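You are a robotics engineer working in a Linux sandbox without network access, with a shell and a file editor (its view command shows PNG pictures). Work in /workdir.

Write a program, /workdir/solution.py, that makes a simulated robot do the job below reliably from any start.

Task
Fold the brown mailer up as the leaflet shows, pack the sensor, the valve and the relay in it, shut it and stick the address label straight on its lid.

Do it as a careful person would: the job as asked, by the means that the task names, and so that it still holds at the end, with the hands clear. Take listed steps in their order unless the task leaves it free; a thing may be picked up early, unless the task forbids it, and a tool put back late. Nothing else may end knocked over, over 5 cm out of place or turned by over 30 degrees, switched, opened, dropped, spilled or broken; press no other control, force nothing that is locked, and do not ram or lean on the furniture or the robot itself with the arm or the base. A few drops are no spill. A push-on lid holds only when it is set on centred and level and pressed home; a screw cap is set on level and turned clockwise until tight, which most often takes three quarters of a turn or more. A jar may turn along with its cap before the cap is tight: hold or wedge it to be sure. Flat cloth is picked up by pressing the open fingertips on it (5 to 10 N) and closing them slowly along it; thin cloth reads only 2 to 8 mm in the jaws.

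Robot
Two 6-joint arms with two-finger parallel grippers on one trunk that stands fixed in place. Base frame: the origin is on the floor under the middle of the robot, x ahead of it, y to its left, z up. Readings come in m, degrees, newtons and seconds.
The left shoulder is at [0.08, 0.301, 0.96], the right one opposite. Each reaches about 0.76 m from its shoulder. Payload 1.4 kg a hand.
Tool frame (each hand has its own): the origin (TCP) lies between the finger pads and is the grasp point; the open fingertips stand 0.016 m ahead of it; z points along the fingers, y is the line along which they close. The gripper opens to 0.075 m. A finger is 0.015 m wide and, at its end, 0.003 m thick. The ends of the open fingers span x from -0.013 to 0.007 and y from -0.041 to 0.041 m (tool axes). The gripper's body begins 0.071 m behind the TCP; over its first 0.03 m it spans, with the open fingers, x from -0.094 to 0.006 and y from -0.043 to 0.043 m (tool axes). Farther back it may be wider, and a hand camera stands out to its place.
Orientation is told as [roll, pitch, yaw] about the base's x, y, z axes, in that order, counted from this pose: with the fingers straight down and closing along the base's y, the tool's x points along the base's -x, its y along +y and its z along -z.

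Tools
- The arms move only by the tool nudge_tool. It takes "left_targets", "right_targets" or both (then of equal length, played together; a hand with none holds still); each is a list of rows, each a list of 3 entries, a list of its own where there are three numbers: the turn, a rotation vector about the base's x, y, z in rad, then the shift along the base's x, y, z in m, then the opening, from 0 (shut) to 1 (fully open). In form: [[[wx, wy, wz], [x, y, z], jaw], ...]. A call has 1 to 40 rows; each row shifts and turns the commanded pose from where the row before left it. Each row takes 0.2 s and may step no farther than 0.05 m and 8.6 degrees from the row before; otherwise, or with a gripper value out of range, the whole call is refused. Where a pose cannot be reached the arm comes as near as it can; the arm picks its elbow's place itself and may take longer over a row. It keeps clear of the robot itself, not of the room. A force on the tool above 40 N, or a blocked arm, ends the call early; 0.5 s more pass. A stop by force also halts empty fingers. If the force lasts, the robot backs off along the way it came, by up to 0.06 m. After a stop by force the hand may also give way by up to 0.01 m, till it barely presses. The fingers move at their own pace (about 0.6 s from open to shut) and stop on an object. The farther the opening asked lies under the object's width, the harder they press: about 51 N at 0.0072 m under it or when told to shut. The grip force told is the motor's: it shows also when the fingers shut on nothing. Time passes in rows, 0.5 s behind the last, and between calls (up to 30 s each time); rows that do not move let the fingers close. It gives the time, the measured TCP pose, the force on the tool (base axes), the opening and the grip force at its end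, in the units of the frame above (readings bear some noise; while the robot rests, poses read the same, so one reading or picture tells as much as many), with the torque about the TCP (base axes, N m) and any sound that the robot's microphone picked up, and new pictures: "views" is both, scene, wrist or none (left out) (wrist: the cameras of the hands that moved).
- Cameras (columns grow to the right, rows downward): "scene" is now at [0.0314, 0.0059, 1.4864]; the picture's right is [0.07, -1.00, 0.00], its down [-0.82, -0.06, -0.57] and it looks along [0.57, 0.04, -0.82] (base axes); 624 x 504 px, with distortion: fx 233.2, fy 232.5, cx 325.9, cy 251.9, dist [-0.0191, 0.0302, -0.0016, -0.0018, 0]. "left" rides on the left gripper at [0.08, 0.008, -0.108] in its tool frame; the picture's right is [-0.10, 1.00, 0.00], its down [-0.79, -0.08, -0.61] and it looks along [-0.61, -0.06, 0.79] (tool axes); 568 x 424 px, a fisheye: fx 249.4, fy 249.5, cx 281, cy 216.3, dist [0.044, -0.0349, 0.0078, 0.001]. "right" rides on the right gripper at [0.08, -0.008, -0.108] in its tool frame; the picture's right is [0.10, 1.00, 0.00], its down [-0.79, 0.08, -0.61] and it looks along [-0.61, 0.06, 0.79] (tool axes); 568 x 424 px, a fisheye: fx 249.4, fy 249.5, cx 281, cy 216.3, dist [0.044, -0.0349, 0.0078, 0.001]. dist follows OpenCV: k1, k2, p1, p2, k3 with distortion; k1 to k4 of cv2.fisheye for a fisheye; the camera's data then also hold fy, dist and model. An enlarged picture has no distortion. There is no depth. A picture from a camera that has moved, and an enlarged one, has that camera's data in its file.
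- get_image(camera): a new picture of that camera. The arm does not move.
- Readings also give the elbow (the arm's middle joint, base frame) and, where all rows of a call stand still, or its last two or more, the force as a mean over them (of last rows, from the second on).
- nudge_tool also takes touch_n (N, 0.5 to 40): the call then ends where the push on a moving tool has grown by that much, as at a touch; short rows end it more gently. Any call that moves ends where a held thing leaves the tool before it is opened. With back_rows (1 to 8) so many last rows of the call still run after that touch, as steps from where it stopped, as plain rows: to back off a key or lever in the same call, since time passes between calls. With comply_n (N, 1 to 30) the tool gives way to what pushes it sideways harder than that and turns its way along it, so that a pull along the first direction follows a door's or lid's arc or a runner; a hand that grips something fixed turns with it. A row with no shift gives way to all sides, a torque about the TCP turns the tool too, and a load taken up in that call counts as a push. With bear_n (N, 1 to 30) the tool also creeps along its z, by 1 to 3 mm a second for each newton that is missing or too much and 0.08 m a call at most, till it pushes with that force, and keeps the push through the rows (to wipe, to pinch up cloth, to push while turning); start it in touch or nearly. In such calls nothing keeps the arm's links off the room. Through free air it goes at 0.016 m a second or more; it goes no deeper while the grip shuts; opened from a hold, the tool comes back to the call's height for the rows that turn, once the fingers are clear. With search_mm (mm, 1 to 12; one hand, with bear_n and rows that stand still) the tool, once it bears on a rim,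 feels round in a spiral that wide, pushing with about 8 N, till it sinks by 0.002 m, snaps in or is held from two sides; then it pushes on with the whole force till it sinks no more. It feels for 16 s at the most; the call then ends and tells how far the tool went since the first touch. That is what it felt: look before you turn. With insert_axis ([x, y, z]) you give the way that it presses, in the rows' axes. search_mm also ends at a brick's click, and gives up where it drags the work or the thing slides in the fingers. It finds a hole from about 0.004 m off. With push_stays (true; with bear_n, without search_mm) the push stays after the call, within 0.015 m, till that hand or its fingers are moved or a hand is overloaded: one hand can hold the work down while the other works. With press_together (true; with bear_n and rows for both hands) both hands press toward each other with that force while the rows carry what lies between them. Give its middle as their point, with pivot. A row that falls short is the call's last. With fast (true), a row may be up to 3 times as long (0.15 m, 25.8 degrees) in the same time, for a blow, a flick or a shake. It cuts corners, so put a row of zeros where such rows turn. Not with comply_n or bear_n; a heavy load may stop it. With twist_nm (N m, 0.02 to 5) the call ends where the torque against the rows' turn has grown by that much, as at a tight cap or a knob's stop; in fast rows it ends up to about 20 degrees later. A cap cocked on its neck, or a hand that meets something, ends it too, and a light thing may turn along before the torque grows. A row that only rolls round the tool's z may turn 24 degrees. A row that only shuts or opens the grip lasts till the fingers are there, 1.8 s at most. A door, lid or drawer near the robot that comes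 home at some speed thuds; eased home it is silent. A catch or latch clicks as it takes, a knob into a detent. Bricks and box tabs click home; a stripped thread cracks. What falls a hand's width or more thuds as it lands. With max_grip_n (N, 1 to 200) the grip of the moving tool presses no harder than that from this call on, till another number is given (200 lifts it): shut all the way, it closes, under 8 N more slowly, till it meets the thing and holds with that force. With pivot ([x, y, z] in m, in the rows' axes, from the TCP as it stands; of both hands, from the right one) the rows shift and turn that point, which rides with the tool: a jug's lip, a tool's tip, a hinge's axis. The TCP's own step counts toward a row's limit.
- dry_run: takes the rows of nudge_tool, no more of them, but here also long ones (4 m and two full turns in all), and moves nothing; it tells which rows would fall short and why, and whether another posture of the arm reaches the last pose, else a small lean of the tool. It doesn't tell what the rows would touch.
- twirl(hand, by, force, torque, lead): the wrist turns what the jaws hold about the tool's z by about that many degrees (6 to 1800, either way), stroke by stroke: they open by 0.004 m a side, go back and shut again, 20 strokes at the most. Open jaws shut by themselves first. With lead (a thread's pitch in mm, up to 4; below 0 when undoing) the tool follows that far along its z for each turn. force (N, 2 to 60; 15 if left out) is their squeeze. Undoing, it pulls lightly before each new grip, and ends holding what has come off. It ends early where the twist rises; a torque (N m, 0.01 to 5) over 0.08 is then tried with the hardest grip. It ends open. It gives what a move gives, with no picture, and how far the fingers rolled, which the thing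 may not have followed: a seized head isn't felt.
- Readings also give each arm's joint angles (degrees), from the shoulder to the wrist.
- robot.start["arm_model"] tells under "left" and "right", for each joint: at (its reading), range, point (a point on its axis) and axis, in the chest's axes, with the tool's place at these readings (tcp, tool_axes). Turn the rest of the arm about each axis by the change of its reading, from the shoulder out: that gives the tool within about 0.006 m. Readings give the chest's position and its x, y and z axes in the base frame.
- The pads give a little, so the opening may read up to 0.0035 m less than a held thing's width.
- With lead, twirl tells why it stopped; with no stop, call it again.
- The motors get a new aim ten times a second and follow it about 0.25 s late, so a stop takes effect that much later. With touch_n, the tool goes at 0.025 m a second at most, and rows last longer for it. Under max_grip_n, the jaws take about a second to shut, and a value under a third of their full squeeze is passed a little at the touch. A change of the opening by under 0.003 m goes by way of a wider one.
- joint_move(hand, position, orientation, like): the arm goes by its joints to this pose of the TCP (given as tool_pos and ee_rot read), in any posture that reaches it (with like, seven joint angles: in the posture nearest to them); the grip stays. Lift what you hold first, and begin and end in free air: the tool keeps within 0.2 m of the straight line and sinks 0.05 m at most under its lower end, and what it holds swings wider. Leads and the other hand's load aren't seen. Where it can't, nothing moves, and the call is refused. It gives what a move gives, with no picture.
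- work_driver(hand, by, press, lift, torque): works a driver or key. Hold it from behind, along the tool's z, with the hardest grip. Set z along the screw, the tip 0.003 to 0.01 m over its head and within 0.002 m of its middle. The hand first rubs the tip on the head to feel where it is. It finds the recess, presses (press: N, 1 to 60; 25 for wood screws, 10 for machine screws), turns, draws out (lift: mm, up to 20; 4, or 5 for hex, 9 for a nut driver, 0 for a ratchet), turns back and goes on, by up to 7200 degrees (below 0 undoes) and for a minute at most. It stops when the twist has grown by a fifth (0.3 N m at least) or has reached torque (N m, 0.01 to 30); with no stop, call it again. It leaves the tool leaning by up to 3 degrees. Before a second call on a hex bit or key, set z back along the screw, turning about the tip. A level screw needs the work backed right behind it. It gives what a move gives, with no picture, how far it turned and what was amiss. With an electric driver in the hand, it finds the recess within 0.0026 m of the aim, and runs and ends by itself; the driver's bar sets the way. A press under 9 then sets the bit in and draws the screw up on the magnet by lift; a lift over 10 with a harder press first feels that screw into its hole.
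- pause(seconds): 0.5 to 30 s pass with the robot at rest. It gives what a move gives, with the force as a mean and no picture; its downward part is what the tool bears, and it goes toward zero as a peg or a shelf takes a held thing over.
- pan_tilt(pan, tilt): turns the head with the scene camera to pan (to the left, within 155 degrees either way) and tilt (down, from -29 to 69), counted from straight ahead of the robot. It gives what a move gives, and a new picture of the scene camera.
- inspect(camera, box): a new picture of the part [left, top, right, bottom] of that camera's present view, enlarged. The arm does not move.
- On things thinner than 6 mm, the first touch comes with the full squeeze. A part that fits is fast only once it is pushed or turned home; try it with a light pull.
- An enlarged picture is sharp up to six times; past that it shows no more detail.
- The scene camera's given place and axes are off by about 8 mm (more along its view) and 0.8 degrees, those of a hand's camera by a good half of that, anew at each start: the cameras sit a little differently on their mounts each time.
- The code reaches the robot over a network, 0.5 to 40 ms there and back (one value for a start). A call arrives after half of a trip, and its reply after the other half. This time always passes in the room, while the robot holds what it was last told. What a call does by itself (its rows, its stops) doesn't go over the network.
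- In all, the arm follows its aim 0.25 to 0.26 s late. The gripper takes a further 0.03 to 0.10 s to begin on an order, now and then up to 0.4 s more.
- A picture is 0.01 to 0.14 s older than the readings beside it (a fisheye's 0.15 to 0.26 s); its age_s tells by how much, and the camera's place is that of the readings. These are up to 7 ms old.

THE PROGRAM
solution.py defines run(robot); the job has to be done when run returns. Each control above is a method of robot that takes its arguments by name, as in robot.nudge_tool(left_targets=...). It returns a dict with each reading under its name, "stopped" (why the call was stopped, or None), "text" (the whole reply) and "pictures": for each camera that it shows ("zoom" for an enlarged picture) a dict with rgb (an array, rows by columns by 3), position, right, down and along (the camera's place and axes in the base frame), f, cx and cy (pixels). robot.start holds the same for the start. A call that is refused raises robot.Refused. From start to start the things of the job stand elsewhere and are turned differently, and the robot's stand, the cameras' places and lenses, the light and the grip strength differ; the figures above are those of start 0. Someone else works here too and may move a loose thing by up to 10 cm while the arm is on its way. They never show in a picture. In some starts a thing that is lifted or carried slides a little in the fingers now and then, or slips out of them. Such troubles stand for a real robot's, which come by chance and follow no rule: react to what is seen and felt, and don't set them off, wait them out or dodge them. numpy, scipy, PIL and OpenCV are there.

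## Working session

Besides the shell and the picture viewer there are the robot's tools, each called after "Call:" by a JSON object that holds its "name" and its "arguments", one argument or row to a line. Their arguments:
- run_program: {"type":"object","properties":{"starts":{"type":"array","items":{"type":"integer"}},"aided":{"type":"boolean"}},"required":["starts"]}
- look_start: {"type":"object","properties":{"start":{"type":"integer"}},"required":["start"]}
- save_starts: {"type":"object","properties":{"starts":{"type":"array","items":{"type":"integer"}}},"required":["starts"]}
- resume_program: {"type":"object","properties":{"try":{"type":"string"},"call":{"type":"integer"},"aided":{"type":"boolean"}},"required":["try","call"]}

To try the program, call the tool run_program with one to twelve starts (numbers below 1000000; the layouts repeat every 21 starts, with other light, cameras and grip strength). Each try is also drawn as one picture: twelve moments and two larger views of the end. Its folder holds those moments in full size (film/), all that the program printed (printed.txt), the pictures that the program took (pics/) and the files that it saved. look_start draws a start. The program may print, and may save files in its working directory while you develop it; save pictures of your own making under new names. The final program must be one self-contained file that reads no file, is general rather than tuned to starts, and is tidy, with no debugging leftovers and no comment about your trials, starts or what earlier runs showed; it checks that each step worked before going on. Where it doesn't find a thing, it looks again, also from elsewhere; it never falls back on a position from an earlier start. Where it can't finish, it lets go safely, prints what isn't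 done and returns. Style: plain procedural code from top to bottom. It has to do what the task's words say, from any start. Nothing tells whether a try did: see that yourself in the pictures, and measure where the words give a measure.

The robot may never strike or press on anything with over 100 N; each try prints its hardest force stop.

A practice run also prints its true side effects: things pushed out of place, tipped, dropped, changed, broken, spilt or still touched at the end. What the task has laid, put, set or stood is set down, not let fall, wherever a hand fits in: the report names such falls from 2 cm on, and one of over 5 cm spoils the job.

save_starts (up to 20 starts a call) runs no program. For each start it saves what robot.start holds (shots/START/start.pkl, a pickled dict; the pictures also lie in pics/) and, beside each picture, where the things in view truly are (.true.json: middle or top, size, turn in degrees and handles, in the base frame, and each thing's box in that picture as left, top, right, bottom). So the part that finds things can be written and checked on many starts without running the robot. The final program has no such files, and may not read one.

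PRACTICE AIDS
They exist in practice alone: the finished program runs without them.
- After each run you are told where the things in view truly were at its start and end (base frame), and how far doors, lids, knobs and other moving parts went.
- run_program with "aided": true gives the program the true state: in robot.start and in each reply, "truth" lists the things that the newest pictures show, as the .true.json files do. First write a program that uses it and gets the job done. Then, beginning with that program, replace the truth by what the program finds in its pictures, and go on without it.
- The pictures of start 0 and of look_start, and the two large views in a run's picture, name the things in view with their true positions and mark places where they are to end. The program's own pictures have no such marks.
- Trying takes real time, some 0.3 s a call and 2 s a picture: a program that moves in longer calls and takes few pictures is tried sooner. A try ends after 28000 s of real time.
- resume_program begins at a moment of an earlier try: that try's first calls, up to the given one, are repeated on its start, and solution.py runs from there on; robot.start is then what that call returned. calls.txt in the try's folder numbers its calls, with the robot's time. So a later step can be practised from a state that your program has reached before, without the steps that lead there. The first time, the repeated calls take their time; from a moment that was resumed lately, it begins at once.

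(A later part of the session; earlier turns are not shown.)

View /workdir/scratch/m.png

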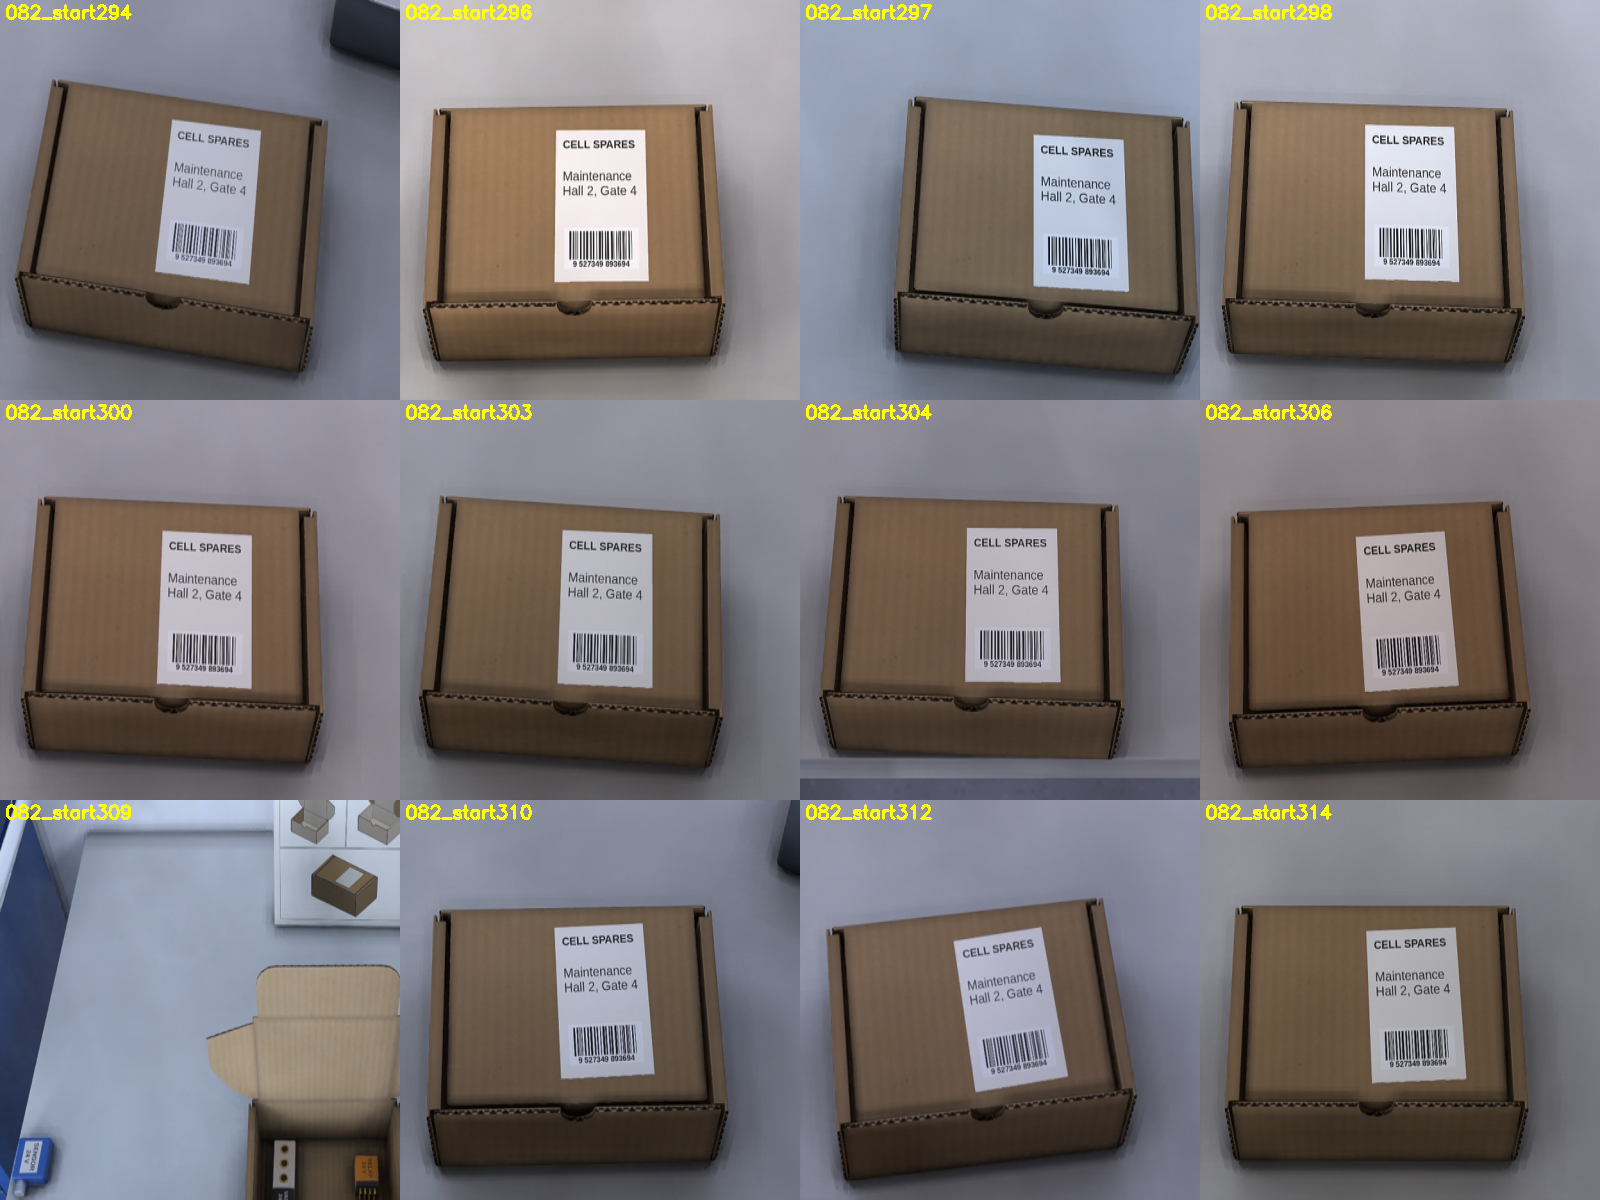

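View /workdir/runs/082_start309/film.png

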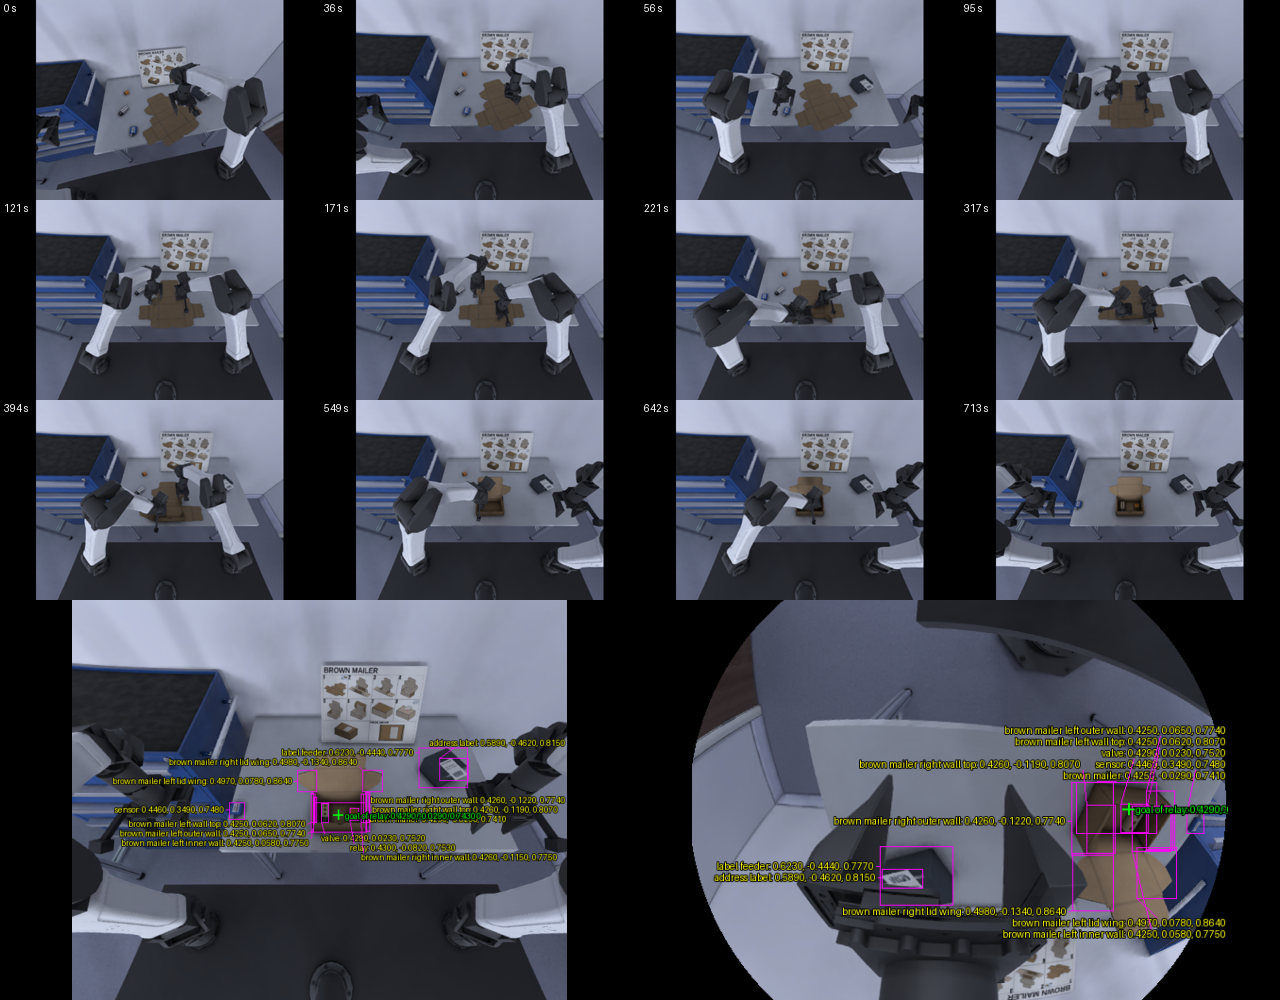

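```bash
cd /workdir && ls runs/082_start309/pics | grep png | tr '\n' ' '; echo; cat dev/pp.py; ls runs/082_start297/pics | grep png | tail -14 | tr '\n' ' '; cat src/c_see.py
```

```text
000_left.png 000_right.png 000_scene.png 002_scene.png 003_zoom.png 007_left.png 010_left.png 014_left.png 018_left.png 023_right.png 026_right.png 031_right.png 034_right.png 038_scene.png 039_zoom.png 040_zoom.png 044_left.png 062_zoom.png 070_zoom.png 074_left.png 091_zoom.png 095_left.png 112_zoom.png 115_left.png 126_zoom.png 136_zoom.png 140_left.png 152_zoom.png 155_right.png 171_zoom.png 174_right.png 181_zoom.png 186_left.png 194_zoom.png 199_right.png 209_zoom.png 217_zoom.png 222_left.png 234_zoom.png 240_zoom.png 247_zoom.png 250_zoom.png 255_zoom.png 259_zoom.png 265_zoom.png 269_zoom.png 283_zoom.png 288_right.png 296_zoom.png 311_zoom.png 319_zoom.png 320_zoom.png 323_left.png 340_zoom.png 341_zoom.png 342_zoom.png 351_zoom.png 352_zoom.png 353_zoom.png 356_left.png 372_zoom.png 373_zoom.png 374_zoom.png 377_left.png 395_zoom.png 396_zoom.png 397_zoom.png 400_left.png 402_zoom.png 404_zoom.png 406_zoom.png 408_zoom.png 410_zoom.png 412_zoom.png 414_zoom.png 416_zoom.png 418_zoom.png 420_zoom.png 425_zoom.png 426_zoom.png 428_zoom.png 431_zoom.png 433_zoom.png 435_zoom.png 437_zoom.png 439_zoom.png 441_zoom.png 443_zoom.png 445_zoom.png 450_zoom.png 451_zoom.png 453_zoom.png 455_zoom.png 457_zoom.png 459_zoom.png 461_zoom.png 463_zoom.png 465_zoom.png 467_zoom.png 469_zoom.png 474_zoom.png 475_zoom.png 477_zoom.png 479_zoom.png 481_zoom.png 483_zoom.png 485_zoom.png 487_zoom.png 489_zoom.png 491_zoom.png 493_zoom.png 
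"pp.py run cols width n n n : montage of a run's own pictures"
import cv2,numpy as np,glob,sys
run,cols,w=sys.argv[1],int(sys.argv[2]),int(sys.argv[3]); I=[]
for n in sys.argv[4:]:
    f=glob.glob(f'/workdir/runs/{run}/pics/{int(n):03d}_*.png')[0]
    i=cv2.imread(f); i=np.clip(i*(225/np.percentile(i,90)),0,255).astype('u1'); i=cv2.resize(i,(w,int(w*.78)),interpolation=cv2.INTER_AREA); cv2.putText(i,n,(5,20),0,0.6,(0,0,255),2); I.append(i)
I+=[I[0]*0]*(-len(I)%cols); cv2.imwrite('/workdir/scratch/m.png',np.vstack([np.hstack(I[i:i+cols]) for i in range(0,len(I),cols)]))
545_zoom.png 546_zoom.png 548_scene.png 549_zoom.png 552_right.png 561_right.png 562_zoom.png 568_left.png 580_zoom.png 581_zoom.png 599_left.png 601_left.png 603_zoom.png 604_zoom.png # ---------------------------------------------------------------- pictures

def camera_pose(pic):
    T = shift(1000 * np.array(pic['position']))
    u, _, v = np.linalg.svd(np.column_stack([pic['right'], pic['down'], pic['along']]))
    T[:3, :3] = u @ v
    return T


def project(pic, p):
    """Pixels of points given in the camera's axes."""
    x, y, z = np.moveaxis(p, -1, 0)
    k = pic.get('dist')
    if 'fish' in str(pic.get('model')):
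        r = np.hypot(x, y) + 1e-9
        t = np.minimum(np.arctan2(r, z), 1.6)
        g = t * (1 + k[0] * t ** 2 + k[1] * t ** 4 + k[2] * t ** 6 + k[3] * t ** 8) / r
        x, y = x * g, y * g
    else:
        x, y = x / np.maximum(z, 1), y / np.maximum(z, 1)
        if k is not None:
            r = np.minimum(x * x + y * y, 4)
            g = 1 + k[0] * r + k[1] * r * r
            x, y = x * g + 2 * k[2] * x * y + k[3] * (r + 2 * x * x), y * g + k[2] * (r + 2 * y * y) + 2 * k[3] * x * y
    return np.stack([pic['cx'] + pic['f'] * x, pic['cy'] + pic.get('fy', pic['f']) * y], -1)


def sample(image, px):
    return cv2.remap(image, px.astype(np.float32), None, cv2.INTER_LINEAR, borderValue=0)


def prepare(pic):
    """Adds to a picture how brown each pixel is, how much like the table, and where it shows anything."""
    rgb = pic['rgb'].astype(np.float32)
    red, green, blue = np.moveaxis(cv2.GaussianBlur(rgb, (0, 0), 0.8) + 4, -1, 0)
    warm, mid = np.log(red / blue), np.log(green / blue)
    valid = np.ones(warm.shape, np.uint8)
    if 'fish' in str(pic.get('model')):
        valid[:] = 0
        cv2.circle(valid, (int(pic['cx']), int(pic['cy'])), 268, 1, -1)
    grey = (valid > 0) & (blue > 50) & (warm < 0.1) & (warm > -0.45)
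    if grey.any():
        warm, mid = warm - np.median(warm[grey]), mid - np.median(mid[grey])
    pic['brown'] = ((warm > 0.3) & (warm < 1.15) & (mid > 0.42 * warm) & (mid < 0.8 * warm)).astype(np.float32)
    ratio = np.median((blue / red)[pic['brown'] > 0]) if pic['brown'].any() else 0.55
    pic['pale'] = rgb[..., 2] - 0.8 * ratio * rgb[..., 0]
    pic['red'] = cv2.GaussianBlur(rgb[..., 0] - 0.4 * rgb[..., 2], (0, 0), 1)
    pic['warm'], pic['valid'] = warm, cv2.erode(valid, np.ones((5, 5), np.uint8), borderValue=0)
    return pic


def mailer_mask(pic, T, poses, scale=1):
    """The pixels that the mailer covers, with T leading from its axes to the camera's."""
    mask = np.zeros(np.multiply(pic['valid'].shape, scale), np.uint8)
    for name, (points, _) in RIMS.items():
        px = np.clip(project(pic, at(T @ poses[name], np.concatenate([points, points.mean(0)[None]]))), -3000, 3000)
        for face in ((px + 0.5) * scale - 0.5) * 8:
            cv2.fillPoly(mask, [face.astype(np.int32)], 1, shift=3)
    return mask


def match_outline(pic, T, folds, reach):
    """Pairs points of the mailer's outline with the nearest border between card and background in the picture."""
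    poses = panel_poses(folds)
    mask = mailer_mask(pic, T, poses, 2).astype(np.float32)
    names, points, px, normal = [], [], [], []
    for name, (rim, way) in RIMS.items():
        p = project(pic, at(T @ poses[name], rim))
        n = unit(project(pic, at(T @ poses[name], rim + way)) - p)[..., ::-1] * [1, -1]
        plus, minus = (sample(mask, (p + k * n) * 2 + 0.5) for k in (2.5, -2.5))
        n = n * np.sign(minus - plus)[..., None]
        outer = (np.sum((p - p[::-1]) * n, -1) > 0) & (abs(minus - plus) > 0.9)
        outer &= sample(mask, (p + 7 * n) * 2 + 0.5) < 0.1
        names += [name] * outer.sum()
        points.append(rim[outer]), px.append(p[outer]), normal.append(n[outer])
    names, points, px, normal = np.array(names), np.vstack(points), np.vstack(px), np.vstack(normal)
    if len(px) == 0:
        return names, points, px, normal, 0
    steps = np.arange(-reach - 6, reach + 6.1, 0.5)
    line = px[:, None] + steps[:, None] * normal[:, None]
    pale, brown, valid = (sample(pic[k].astype(np.float32), line) for k in ('pale', 'brown', 'valid'))
    i = np.arange(12, len(steps) - 12)
    rise = (pale[:, i + 2] - pale[:, i - 2]) / (pale[:, i + 5] + 10).clip(10)
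    good = (brown[:, i - 12] > 0.5) & (brown[:, i + 7] < 0.5) & (brown[:, i + 12] < 0.5) & (valid[:, i + 5] * valid[:, i - 12] > 0.9)
    rise = np.where(good & (rise > 0.1), pale[:, i + 2] - pale[:, i - 2], 0)
    best = np.argmax(rise / (1 + (steps[i] / reach) ** 2), 1)
    rows = np.arange(len(px))
    found = (rise[rows, best] > 0) & (best > 0) & (best < len(i) - 1)
    near = i[best][:, None] + np.arange(-3, 4)
    slope = (pale[rows[:, None], near + 1] - pale[rows[:, None], near - 1]).clip(1e-3) ** 2
    offset = (steps[near] * slope).sum(1) / slope.sum(1)
    seen = int(((valid[:, len(steps) // 2] > 0.9) & (brown[:, len(steps) // 2 - 12] > 0.5)).sum())
    return names[found], points[found], (px + offset[:, None] * normal)[found], normal[found], seen


def match_lines(pic, T, folds, reach):
    """Pairs points of the creases, cuts and slots in view with the nearest dark lines in the picture."""
    poses = panel_poses(folds)
    lines = [line for line in LINES if all(abs(folds.get(name, 0)) < 8 for name in line[1])]
    if not lines:
        return np.array([], str), np.zeros((0, 3)), np.zeros((0, 2)), np.zeros((0, 2)), 0
    names = np.array([panel for panel, _, p in lines for _ in p])
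    points = np.vstack([p for _, _, p in lines])
    here, along, across = (np.vstack([at(poses[panel], p + unit(p[1] - p[0]) @ R) for panel, _, p in lines])
                           for R in (np.zeros((3, 3)), np.eye(3), turn(Z, 90)[:3, :3]))
    px, along, across = (project(pic, at(T, p)) for p in (here, along, across))
    along = unit(along - px)
    normal = along[:, ::-1] * [1, -1]
    scale = abs(np.sum((across - px) * normal, 1))
    steps = np.arange(-reach - 1, reach + 1.1, 0.5)
    line = px[:, None] + steps[:, None] * normal[:, None]
    flank = (np.maximum(3, 5 * scale)[:, None] * normal)[:, None]
    middle, one, other = (sum(sample(pic['red'], line + k * flank + j * along[:, None]) for j in (-2, 0, 2)) for k in (0, 1, -1))
    clear = np.min([sample(pic['brown'] * pic['valid'], line + k * flank) for k in (1.3, -1.3)], 0) > 0.9
    depth = np.where(clear, 1 - middle / np.minimum(one, other).clip(10), 0)
    best = np.argmax(depth / (1 + (steps / reach) ** 2), 1)
    deepest = depth[np.arange(len(px)), best]
    weight = (depth - 0.5 * deepest[:, None]).clip(0) * (abs(steps - steps[best, None]) < 2 + 3 * scale[:, None])
    offset = weight @ steps / (weight.sum(1) + 1e-9)
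    seen = clear[:, len(steps) // 2] & (scale > 0.5) & ~hidden(here, inv(T)[:3, 3], poses)
    found = seen & (deepest > 0.05) & (best > 0) & (best < len(steps) - 1)
    return names[found], points[found], (px + offset[:, None] * normal)[found], normal[found], int(seen.sum())


def match(pic, T, folds, reach):
    edges, lines = match_outline(pic, T, folds, reach), match_lines(pic, T, folds, min(reach, 10))
    if reach > 12:
        return edges
    return (*[np.concatenate(pair) for pair in zip(edges[:4], lines[:4])], edges[4] + lines[4])


def outline_misses(pic, T, folds, pairs):
    names, points, px, normal, _ = pairs
    poses = panel_poses(folds)
    moved = np.empty_like(points)
    for name in set(names):
        moved[names == name] = at(poses[name], points[names == name])
    return np.sum((project(pic, at(T, moved)) - px) * normal, 1)


def fluting(pic, T, folds, name, edge):
    """How plainly a picture shows the card's flutes along the cut edge of a panel."""
    points = np.concatenate([np.linspace(a, b, int(2 * np.hypot(*np.subtract(a, b)))) for a, b in zip(edge, edge[1:])])
    points = np.stack([np.c_[points, np.full(len(points), z)] for z in np.arange(-1.5, 4.6, 0.5)])
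    line = sample(np.log(pic['rgb'][..., 0].astype(np.float32) + 6), project(pic, at(T @ panel_poses(folds)[name], points)))
    return np.median(abs(cv2.GaussianBlur(line, (7, 1), 1) - cv2.GaussianBlur(line, (31, 1), 6)), 1).max()


def fit_shape(pic, explain, spread):
    """Finds rough numbers v, within three times their spread, for which the mailer covers the brown of a picture."""
    worth = pic['brown'] - 0.4

    def score(v):
        (T,), folds = explain(v)
        return (mailer_mask(pic, T, panel_poses(folds)) * worth).sum() - 30 * np.sum((v / spread) ** 2)

    v = np.zeros(len(spread))
    for size in (1, 0.5, 0.25, 0.12):
        for step in size * np.diag(spread)[spread > 1.9]:
            v = max((v + k * step for k in (0, 1, -1, 2, -2)), key=score)
    return v


def fit_outline(pics, explain, spread, reaches, start=0):
    """Finds the numbers v, each about as large as its spread, for which explain(v) lays the mailer on the pictures.

    explain gives the mailer's pose in each camera, and its folds. Returned are v and the share of the
    outline in view that fits.
    """
    spread = np.asarray(spread, float)
    v = np.zeros(len(spread)) + start
    centre = v * (abs(v) > spread)

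    def misses(v):
        poses, folds = explain(v)
        return np.concatenate([outline_misses(p, T, folds, m) for p, T, m in zip(pics, poses, matches)])

    for reach in reaches:
        poses, folds = explain(v)
        matches = [match(p, T, folds, reach) for p, T in zip(pics, poses)]
        miss = misses(v)
        J = np.column_stack([(misses(v + 0.05 * e) - miss) / 0.05 for e in np.eye(len(v))])
        step = np.zeros(len(v))
        for width in reach * np.array([1, 0.6, 0.4, 0.3, 0.25, 0.25]):
            weight = 1 / (1 + ((miss + J @ step) / width) ** 2) ** 2 / (4 * width) ** 2
            information = J.T @ (J * weight[:, None])
            step = -np.linalg.solve(information + np.diag(spread ** -2), J.T @ (weight * miss) + (v - centre) / spread ** 2)
        v = v + step
    return v, (abs(misses(v)) < 1.3).sum() / max(sum(m[4] for m in matches), 100)
```

```bash
cd /workdir && cat src/e_find.py; sed -n 1,400p src/h_lid.py | grep -n "def see_lid" -A22
```

```text
# ---------------------------------------------------------------- finding the mailer, and where the hands truly are

MOUNT = {'left': twist(np.array([79.8, 7.9, -107.3, -28.43, -31.37, 91.77])),
         'right': twist(np.array([79.8, -7.9, -107.3, -30.55, -27.72, 81.10]))}
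FRONT_ANGLES = np.arange(50, 101)
FINGER_EDGE = np.array([(6.5, 44.5, -8), (6, 40, 16), (6, 37.5, 16), (-6, 37.5, 16), (-27, 38, -8)])


def picture(camera):
    call('pause', seconds=0.5)
    return prepare(dict(call('get_image', camera=camera)['pictures'][camera]))


def scene_camera(pic):
    return camera_pose(pic) @ S['scene']


def hand_camera(h):
    return tool_pose(h) @ S[h]['mount']


def enlarged(place, half):
    """An enlarged picture of what the scene camera sees round a place."""
    view = S['view']
    p = at(inv(scene_camera(view)), place)
    u, v = project(view, p)
    size = view['f'] * half / p[2]
    height, width = view['rgb'].shape[:2]
    box = np.clip([u - size, v - 0.8 * size, u + size, v + 0.8 * size], 0, [width - 1, height - 1] * 2)
    return prepare(dict(call('inspect', camera='scene', box=[int(b) for b in box])['pictures']['zoom']))


def from_above(pic, camera, image, height=0, scale=3):
    """An image of a camera laid on the table's plane; rows run along x and columns along y, scale mm each."""
    x, y = np.mgrid[100:900:scale, -700:700:scale].astype(float)
    return sample(image, project(pic, at(inv(camera), np.stack([x, y, np.full_like(x, TABLE + height)], -1))))


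def find_blank(pic):
    """The pose of the flat blank, by trying its shape at every turn."""
    brown = from_above(pic, scene_camera(pic), pic['brown'], scale=5)
    brown = np.pad(2 * brown - 1, 70, constant_values=-1)
    best = (-1e9, None)
    for yaw in range(0, 360, 4):
        shape = np.zeros((141, 141), np.float32)
        for _, _, _, outline in PANELS.values():
            corners = np.array(outline) @ turn(Z, yaw)[:2, :2].T / 5 + 70
            cv2.fillPoly(shape, [np.round(corners[:, ::-1]).astype(np.int32)], 1)
        _, score, _, (j, i) = cv2.minMaxLoc(cv2.matchTemplate(brown, shape, cv2.TM_CCORR))
        if score / shape.sum() > best[0]:
            best = (score / shape.sum(), flat_pose(100 + 5 * i, -700 + 5 * j, yaw))
    return best[1] if best[0] > 0.3 else None


def fit_mount(h, pic):
    """The hand camera's place on the hand, from the open fingertips in front of the card."""
    rgb = pic['rgb'].astype(np.float32)
    red = rgb[..., 0] - 0.8 * rgb[..., 2]
    t = np.r_[np.arange(0.1, 0.95, 0.07), 1.3, 1.5, 1.7, np.arange(3.1, 3.95, 0.07)]
    edge = np.column_stack([np.interp(t, range(5), c) for c in FINGER_EDGE.T])
    ahead = np.column_stack([np.interp(t + 0.01, range(5), c) for c in FINGER_EDGE.T])
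    edge, ahead = (np.vstack([e, e * [1, -1, 1]]) for e in (edge, ahead))
    v = np.zeros(3)

    def pixels(v, points=edge):
        return project(pic, at(inv(shift(v) @ MOUNT[h]), points))

    for reach in (14, 10, 5, 3, 3):
        px = pixels(v)
        normal = unit(pixels(v, ahead) - px)[:, ::-1] * [-1, 1] * np.sign(edge[:, 1:2])
        steps = np.arange(-reach, reach + 0.1, 0.25)
        line = px[:, None] + steps[:, None] * normal[:, None]
        rise = (sample(red, line + normal[:, None]) - sample(red, line - normal[:, None])).clip(0)
        rise *= (rise > 0.6 * rise.max(1, keepdims=True)) & (abs(steps - steps[rise.argmax(1), None]) < 2)
        good = rise.max(1) > 0.4 * np.percentile(rise.max(1), 80)
        found = px + normal * ((rise @ steps) / (rise.sum(1) + 1e-9))[:, None]
        fit = least_squares(lambda v: np.r_[np.sum((pixels(v) - found) * normal, 1)[good], v / 10], v,
                            loss='cauchy', f_scale=reach / 5)
        v = fit.x
    return shift(v) @ MOUNT[h] if (abs(fit.fun) < 1).sum() > 0.7 * len(edge) else None


def sight(pic, camera, box):
    """The flat blank's pose in a camera, from a guess that may be some degrees off."""
    pivot = shift(0, 0, -200 if 'dist' in pic else 0)

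    def explain(v):
        return [inv(camera @ pivot @ twist(v) @ inv(pivot)) @ box], {}

    v, share = fit_outline([pic], explain, [15] * 3 + [4] * 3, (40, 40, 30, 20, 12, 7, 4, 3, 3))
    return explain(v)[0][0] if share > 0.5 else None


def find_mailer():
    """Finds the flat blank with the scene camera, and by it that camera's true height and tilt."""
    for pan, tilt in ((0, 58), (15, 50), (-15, 64)):
        S['view'] = prepare(dict(call('pan_tilt', pan=pan, tilt=tilt)['pictures']['scene']))
        box = find_blank(S['view'])
        if box is None:
            continue
        pic = enlarged(at(box, [0, 70, 0]), 330)
        T = sight(pic, scene_camera(pic), box)
        if T is not None:
            S['box'] = box
            return pic, T
    raise Failed('the flat mailer is not to be seen')


def calibrate(scene_pic, scene_sight):
    """Finds the offsets of all joints and the cameras' true places from views of the flat blank."""
    views = []
    centre = at(S['box'], [0, 30, 0])
    for h, s in SIDE.items():
        mounts = []
        for yaw, lean, height in ((20, (0, 0), 70), (80, (0, -0.3), 90), (-35, (0.3, -0.2), 100), (45, (0.1, 0), 60)):
            frame = flat_pose(np.clip(centre[0], 380, 440), s * max(s * centre[1] + 20, -30), -s * yaw)
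            travel(**{h: [aim([-40, 0, height], [lean[0], s * lean[1], -1], Y, frame=frame, jaw=OPEN)]})
            pic = picture(h)
            mounts.append(fit_mount(h, pic))
            T = sight(pic, hand_camera(h), S['box'])
            if T is not None:
                views.append((h, read_joints(h), T))
        travel(**{h: [aside(h)]})
        mounts = [m for m in mounts if m is not None]
        if not mounts or sum(v[0] == h for v in views) < 2:
            raise Failed('the %s camera does not show the blank and the fingers' % h)
        S[h]['mount'] = shift(np.median([m[:3, 3] for m in mounts], 0) - MOUNT[h][:3, 3]) @ MOUNT[h]

    def misses(v):
        box = S['box'] @ flat_pose(*v[:3], 0)
        scene = inv(camera_pose(scene_pic)) @ box @ inv(scene_sight)
        out = [scene[:3, 3] / 6, rotvec(scene) / 0.5, v[3:] / 2]
        for h, q, T in views:
            seen = box @ inv(S[h]['mount'] @ T)
            told = forward(h, q + (v[3:9] if h == 'left' else v[9:]))
            out += [(seen - told)[:3, 3] / 1.5, rotvec(seen @ inv(told)) / [0.4, 0.4, 0.8], (seen - forward(h, q))[:3, 3] / 10]
        return np.concatenate(out)

    fit = least_squares(misses, np.zeros(15), loss='soft_l1')
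    v = fit.x
    S['box'] = S['box'] @ flat_pose(*v[:3], 0)
    S['scene'] = inv(camera_pose(scene_pic)) @ S['box'] @ inv(scene_sight)
    for h, offsets in (('left', v[3:9]), ('right', v[9:])):
        S[h]['offsets'] = offsets
        S[h]['way'] = way(forward(h, S[h]['q'] + offsets))
    debug('calibration', v[3:9], v[9:], [S[h]['mount'][:3, 3] - MOUNT[h][:3, 3] for h in SIDE], round(np.sqrt(np.mean(fit.fun ** 2)), 2), len(views))


def look(h=None, moved=3, unsure=None, half=290, needed=True):
    """Updates the mailer's pose and unsure folds from the scene camera, or these and the hand's pose from its camera.

    Returns the share of the outline that fits; a needed look fails where that is small.
    """
    unsure = unsure or {}
    pic = S['picture'] = picture(h) if h else enlarged(at(S['box'], [0, 40, 60]), half)
    if h:
        S[h]['local'] = np.zeros(6)
    camera = tool_pose(h) if h else scene_camera(pic)

    def state(v):
        folds = {**S['folds'], **{name: S['folds'].get(name, 0) + a for name, a in zip(unsure, v[9:])}}
        return S['box'] @ flat_pose(*v[:3], 0), folds

    def explain(v):
        box, folds = state(v)
        return [inv(twist_at(camera, v[3:9]) @ S[h]['mount'] if h else camera @ twist(v[3:9])) @ box], folds

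    own = np.array([1.5, 1.5, 2, 0.6, 0.6, 1] if h else [0.3] * 3 + [0.03] * 3)
    share, v = 0, None
    for far, loose in ((moved, 1), (moved, 5)) if h else ((moved, 1), (20, 1), (50, 1)):
        spread = np.r_[far, far, min(far / 2.5, 12), loose * own, list(unsure.values())]
        fit = (fit_outline([pic], explain, spread, (30, 20) * (loose > 1) + (20, 12, 7, 4, 3, 3)) if h else
               fit_outline([pic], explain, spread, (12, 7, 4, 3, 3), fit_shape(pic, explain, spread)))
        if v is None or fit[1] > share + 0.1:
            v, share = fit
        if share > (0.8 if h else 0.6):
            break
    debug('look', h or '', v[:3], v[3:9] if h else dict(zip(unsure, [round(state(v)[1][k]) for k in unsure])), round(share, 2), overlay=(pic, explain(v)[0][0], state(v)[1]))
    if share > 0.4:
        S['box'], S['folds'] = state(v)
        if h:
            S[h]['local'] = v[3:9]
    if h:
        S[h]['way'] = {**S[h]['way'], 'pose': twist_at(forward(h, S[h]['q'] + S[h]['offsets']), S[h]['local'] - S[h]['trim'])}
    require(share > 0.4 or not needed, 'the mailer does not look as it should')
    return share


def choose(unsure, *guesses):
    """Looks with each of some guesses at the folds, and keeps the one that fits best."""
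    box, folds, fits = S['box'], S['folds'], []
    for guess in guesses:
        S.update(box=box, folds=folds | guess)
        fits.append((look(moved=15, unsure=unsure, needed=False), S['box'], S['folds']))
    share, S['box'], S['folds'] = max(fits, key=lambda fit: fit[0])
    require(share > 0.4, 'the mailer does not look as it should')


def see_fold(name, edges, angles):
    """Measures a fold by the cut edges of its panel in the last picture; tells whether they show."""
    T = inv(scene_camera(S['picture'])) @ S['box']
    plain = np.array([min(fluting(S['picture'], T, {**S['folds'], name: a}, name, edge) for edge in edges) for a in angles])
    if plain.max() > 0.07:
        S['folds'][name] = angles[(plain > 0.85 * plain.max()) & (abs(angles - angles[plain.argmax()]) < 7)].mean()
    debug('edge', name, round(plain.max(), 2), fold(name))
    return plain.max() > 0.07


def front_edge(h):
    return [(-15 * SIDE[h], -124), (-85 * SIDE[h], -124)]


def see_front_wall():
    if not see_fold('front', [front_edge(h) for h in SIDE], FRONT_ANGLES):
        choose(dict(front=8, front_earL=10, front_earR=10), {}, dict(front=0, front_earL=0, front_earR=0))
    return fold('front')


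def see_front_ear(h):
    edge = [(-SIDE[h] * x, -y) for x, y in ((100, 120.5), (120, 120.5), (141, 108.7))]
    see_fold('front_ear' + LETTER[h], [edge], np.arange(-60, 121, 3))
    return fold('front_ear' + LETTER[h])


def flap_shows(h):
    """Whether the last picture shows card beside a side wall."""
    points = [[(-SIDE[h] * x, y, 0) for x in (120, 130, 140)] for y in range(-40, 41, 10)]
    return sample(S['picture']['brown'], project(S['picture'], at(inv(scene_camera(S['picture'])) @ S['box'], points))).mean() > 0.3


253:def see_lid():
254-    travel(right=[parked('right') | {'jaw': None}])
255-    view_lid()
256-    travel(left=[parked('left')])
257-    look(moved=8, needed=False)
258-
```

```bash
cd /workdir && python3 dev/pp.py 082_start309 4 400 38 62 70 319 342 353 374 396 397 400 402 404 && cp scratch/m.png scratch/m1.png && python3 dev/pp.py 082_start297 4 400 546 562 568 580 581 599 601 603 604 && sed -n 215,258p src/h_lid.py; grep -n "def view_lid" -A25 src/h_lid.py; grep -n "def check" -A14 src/*.py; tail -30 runs/082_start297/calls.txt | cut -c1-160
```

```text
    for force in (11, 17):
        pinned('left', hold, [on_lid(90, -10, 6, 66), on_lid(90, -10, force, 66)], 6)
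        rep('left', 'pressed')
        if where('left')[2] < 67:
            break
    lift(120, left=66, right=0)
    S['folds'].update(lid=181 - fold('back'), tuck=85)


def squeeze_walls():
    """Pushes the back and the front wall upright against each other."""
    push = dict(left=aim([-22, 63, 50], X - Z, -X, [7, 0, 16], -8 * Y, jaw=0),
                right=aim([-38, -63, 52], [-sin(40), 0.25, -cos(40)], -Y, [0, -3, 16], 8 * Y, jaw=0))
    near = {h: shifted(idle(w), 20 * SIDE[h] * Y) for h, w in push.items()}
    over = {h: shifted(w, [-40 * SIDE[h], 0, 70], jaw=0) for h, w in near.items()}
    travel(**{h: [over[h], idle(near[h], 30)] for h in SIDE})
    move(step=8, rest=2, **{h: [near[h], idle(push[h]), push[h]] for h in SIDE})
    rep('left', 'squeeze'); rep('right', 'squeeze'); peek('squeeze', c=(0, 0, 60), half=170)
    move(step=8, **{h: [idle(push[h]), near[h]] for h in SIDE})
    move(**{h: [over[h]] for h in SIDE})
    S['folds'].update(back=89, lid=92)


def view_lid():
    """Measures from the side how far the lid is shut, and where the box stands for the left hand."""
    def folds(lid):
        return {**S['folds'], 'lid': lid + 90 - fold('back'), 'tuck': 85 if lid > 66 else 52}

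    travel(left=[aim([-125, 0, 170], X - Z, Y, jaw=OPEN)])
    pic = without_fingers('left')
    T, worth = inv(hand_camera('left')) @ S['box'], (pic['brown'] - 0.4) * pic['valid']
    S['folds'] = folds(max(range(10, 92, 3), key=lambda lid: (mailer_mask(pic, T, panel_poses(folds(lid))) * worth).sum()))
    debug('lid', lid_angle())
    look('left', 6, dict(back=3, lid=5, tuck=6))
    debug('lid', lid_angle(), fold('back'), fold('tuck'))
    S['left']['local'] = np.zeros(6)


def see_lid():
    travel(right=[parked('right') | {'jaw': None}])
    view_lid()
    travel(left=[parked('left')])
    look(moved=8, needed=False)

238:def view_lid():
239-    """Measures from the side how far the lid is shut, and where the box stands for the left hand."""
240-    def folds(lid):
241-        return {**S['folds'], 'lid': lid + 90 - fold('back'), 'tuck': 85 if lid > 66 else 52}
242-
243-    travel(left=[aim([-125, 0, 170], X - Z, Y, jaw=OPEN)])
244-    pic = without_fingers('left')
245-    T, worth = inv(hand_camera('left')) @ S['box'], (pic['brown'] - 0.4) * pic['valid']
246-    S['folds'] = folds(max(range(10, 92, 3), key=lambda lid: (mailer_mask(pic, T, panel_poses(folds(lid))) * worth).sum()))
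247-    debug('lid', lid_angle())
248-    look('left', 6, dict(back=3, lid=5, tuck=6))
249-    debug('lid', lid_angle(), fold('back'), fold('tuck'))
250-    S['left']['local'] = np.zeros(6)
251-
252-
253-def see_lid():
254-    travel(right=[parked('right') | {'jaw': None}])
255-    view_lid()
256-    travel(left=[parked('left')])
257-    look(moved=8, needed=False)
258-
src/f_fold.py:11:def check(moved=8, **unsure):
src/f_fold.py-12-    """Parks the hands and looks at the mailer; the keywords tell by how much its folds may differ from what was meant."""
src/f_fold.py-13-    park()
src/f_fold.py-14-    return look(moved=moved, unsure=unsure)
src/f_fold.py-15-
src/f_fold.py-16-
src/f_fold.py-17-def fold(name):
src/f_fold.py-18-    return S['folds'].get(name, 0)
src/f_fold.py-19-
src/f_fold.py-20-
src/f_fold.py-21-def lift(height=70, **jaws):
src/f_fold.py-22-    """Takes the load off the named hands, sets their jaws, and raises them."""
src/f_fold.py-23-    ways = {h: shifted(S[h]['way'], force=np.zeros(3)) for h in jaws}
src/f_fold.py-24-    move(**{h: [w] + [{**w, 'jaw': jaws[h]}] * (3 if abs(jaws[h] - S[h]['jaw']) > 3 else 0) + [shifted(w, height * Z)]
src/f_fold.py-25-            for h, w in ways.items()})
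517 972.6 s nudge_tool
518 974.5 s nudge_tool
519 976.2 s nudge_tool
520 979.6 s nudge_tool
521 981.3 s nudge_tool
522 987.6 s nudge_tool
523 987.7 s inspect
524 987.8 s inspect
525 991.6 s nudge_tool
526 993.9 s nudge_tool
527 997.2 s nudge_tool
528 998.8 s nudge_tool
529 999.5 s nudge_tool
530 1000.3 s nudge_tool
531 1001.0 s nudge_tool
532 1009.6 s nudge_tool
533 1018.1 s nudge_tool
534 1026.7 s nudge_tool
535 1030.0 s nudge_tool
536 1032.5 s nudge_tool
537 1034.5 s nudge_tool
538 1036.4 s nudge_tool
539 1039.7 s nudge_tool
540 1040.7 s pause
541 1040.8 s get_image
542 1041.8 s pause
543 1041.8 s get_image
544 1046.9 s nudge_tool
545 1046.9 s inspect
546 1047.3 s inspect
```

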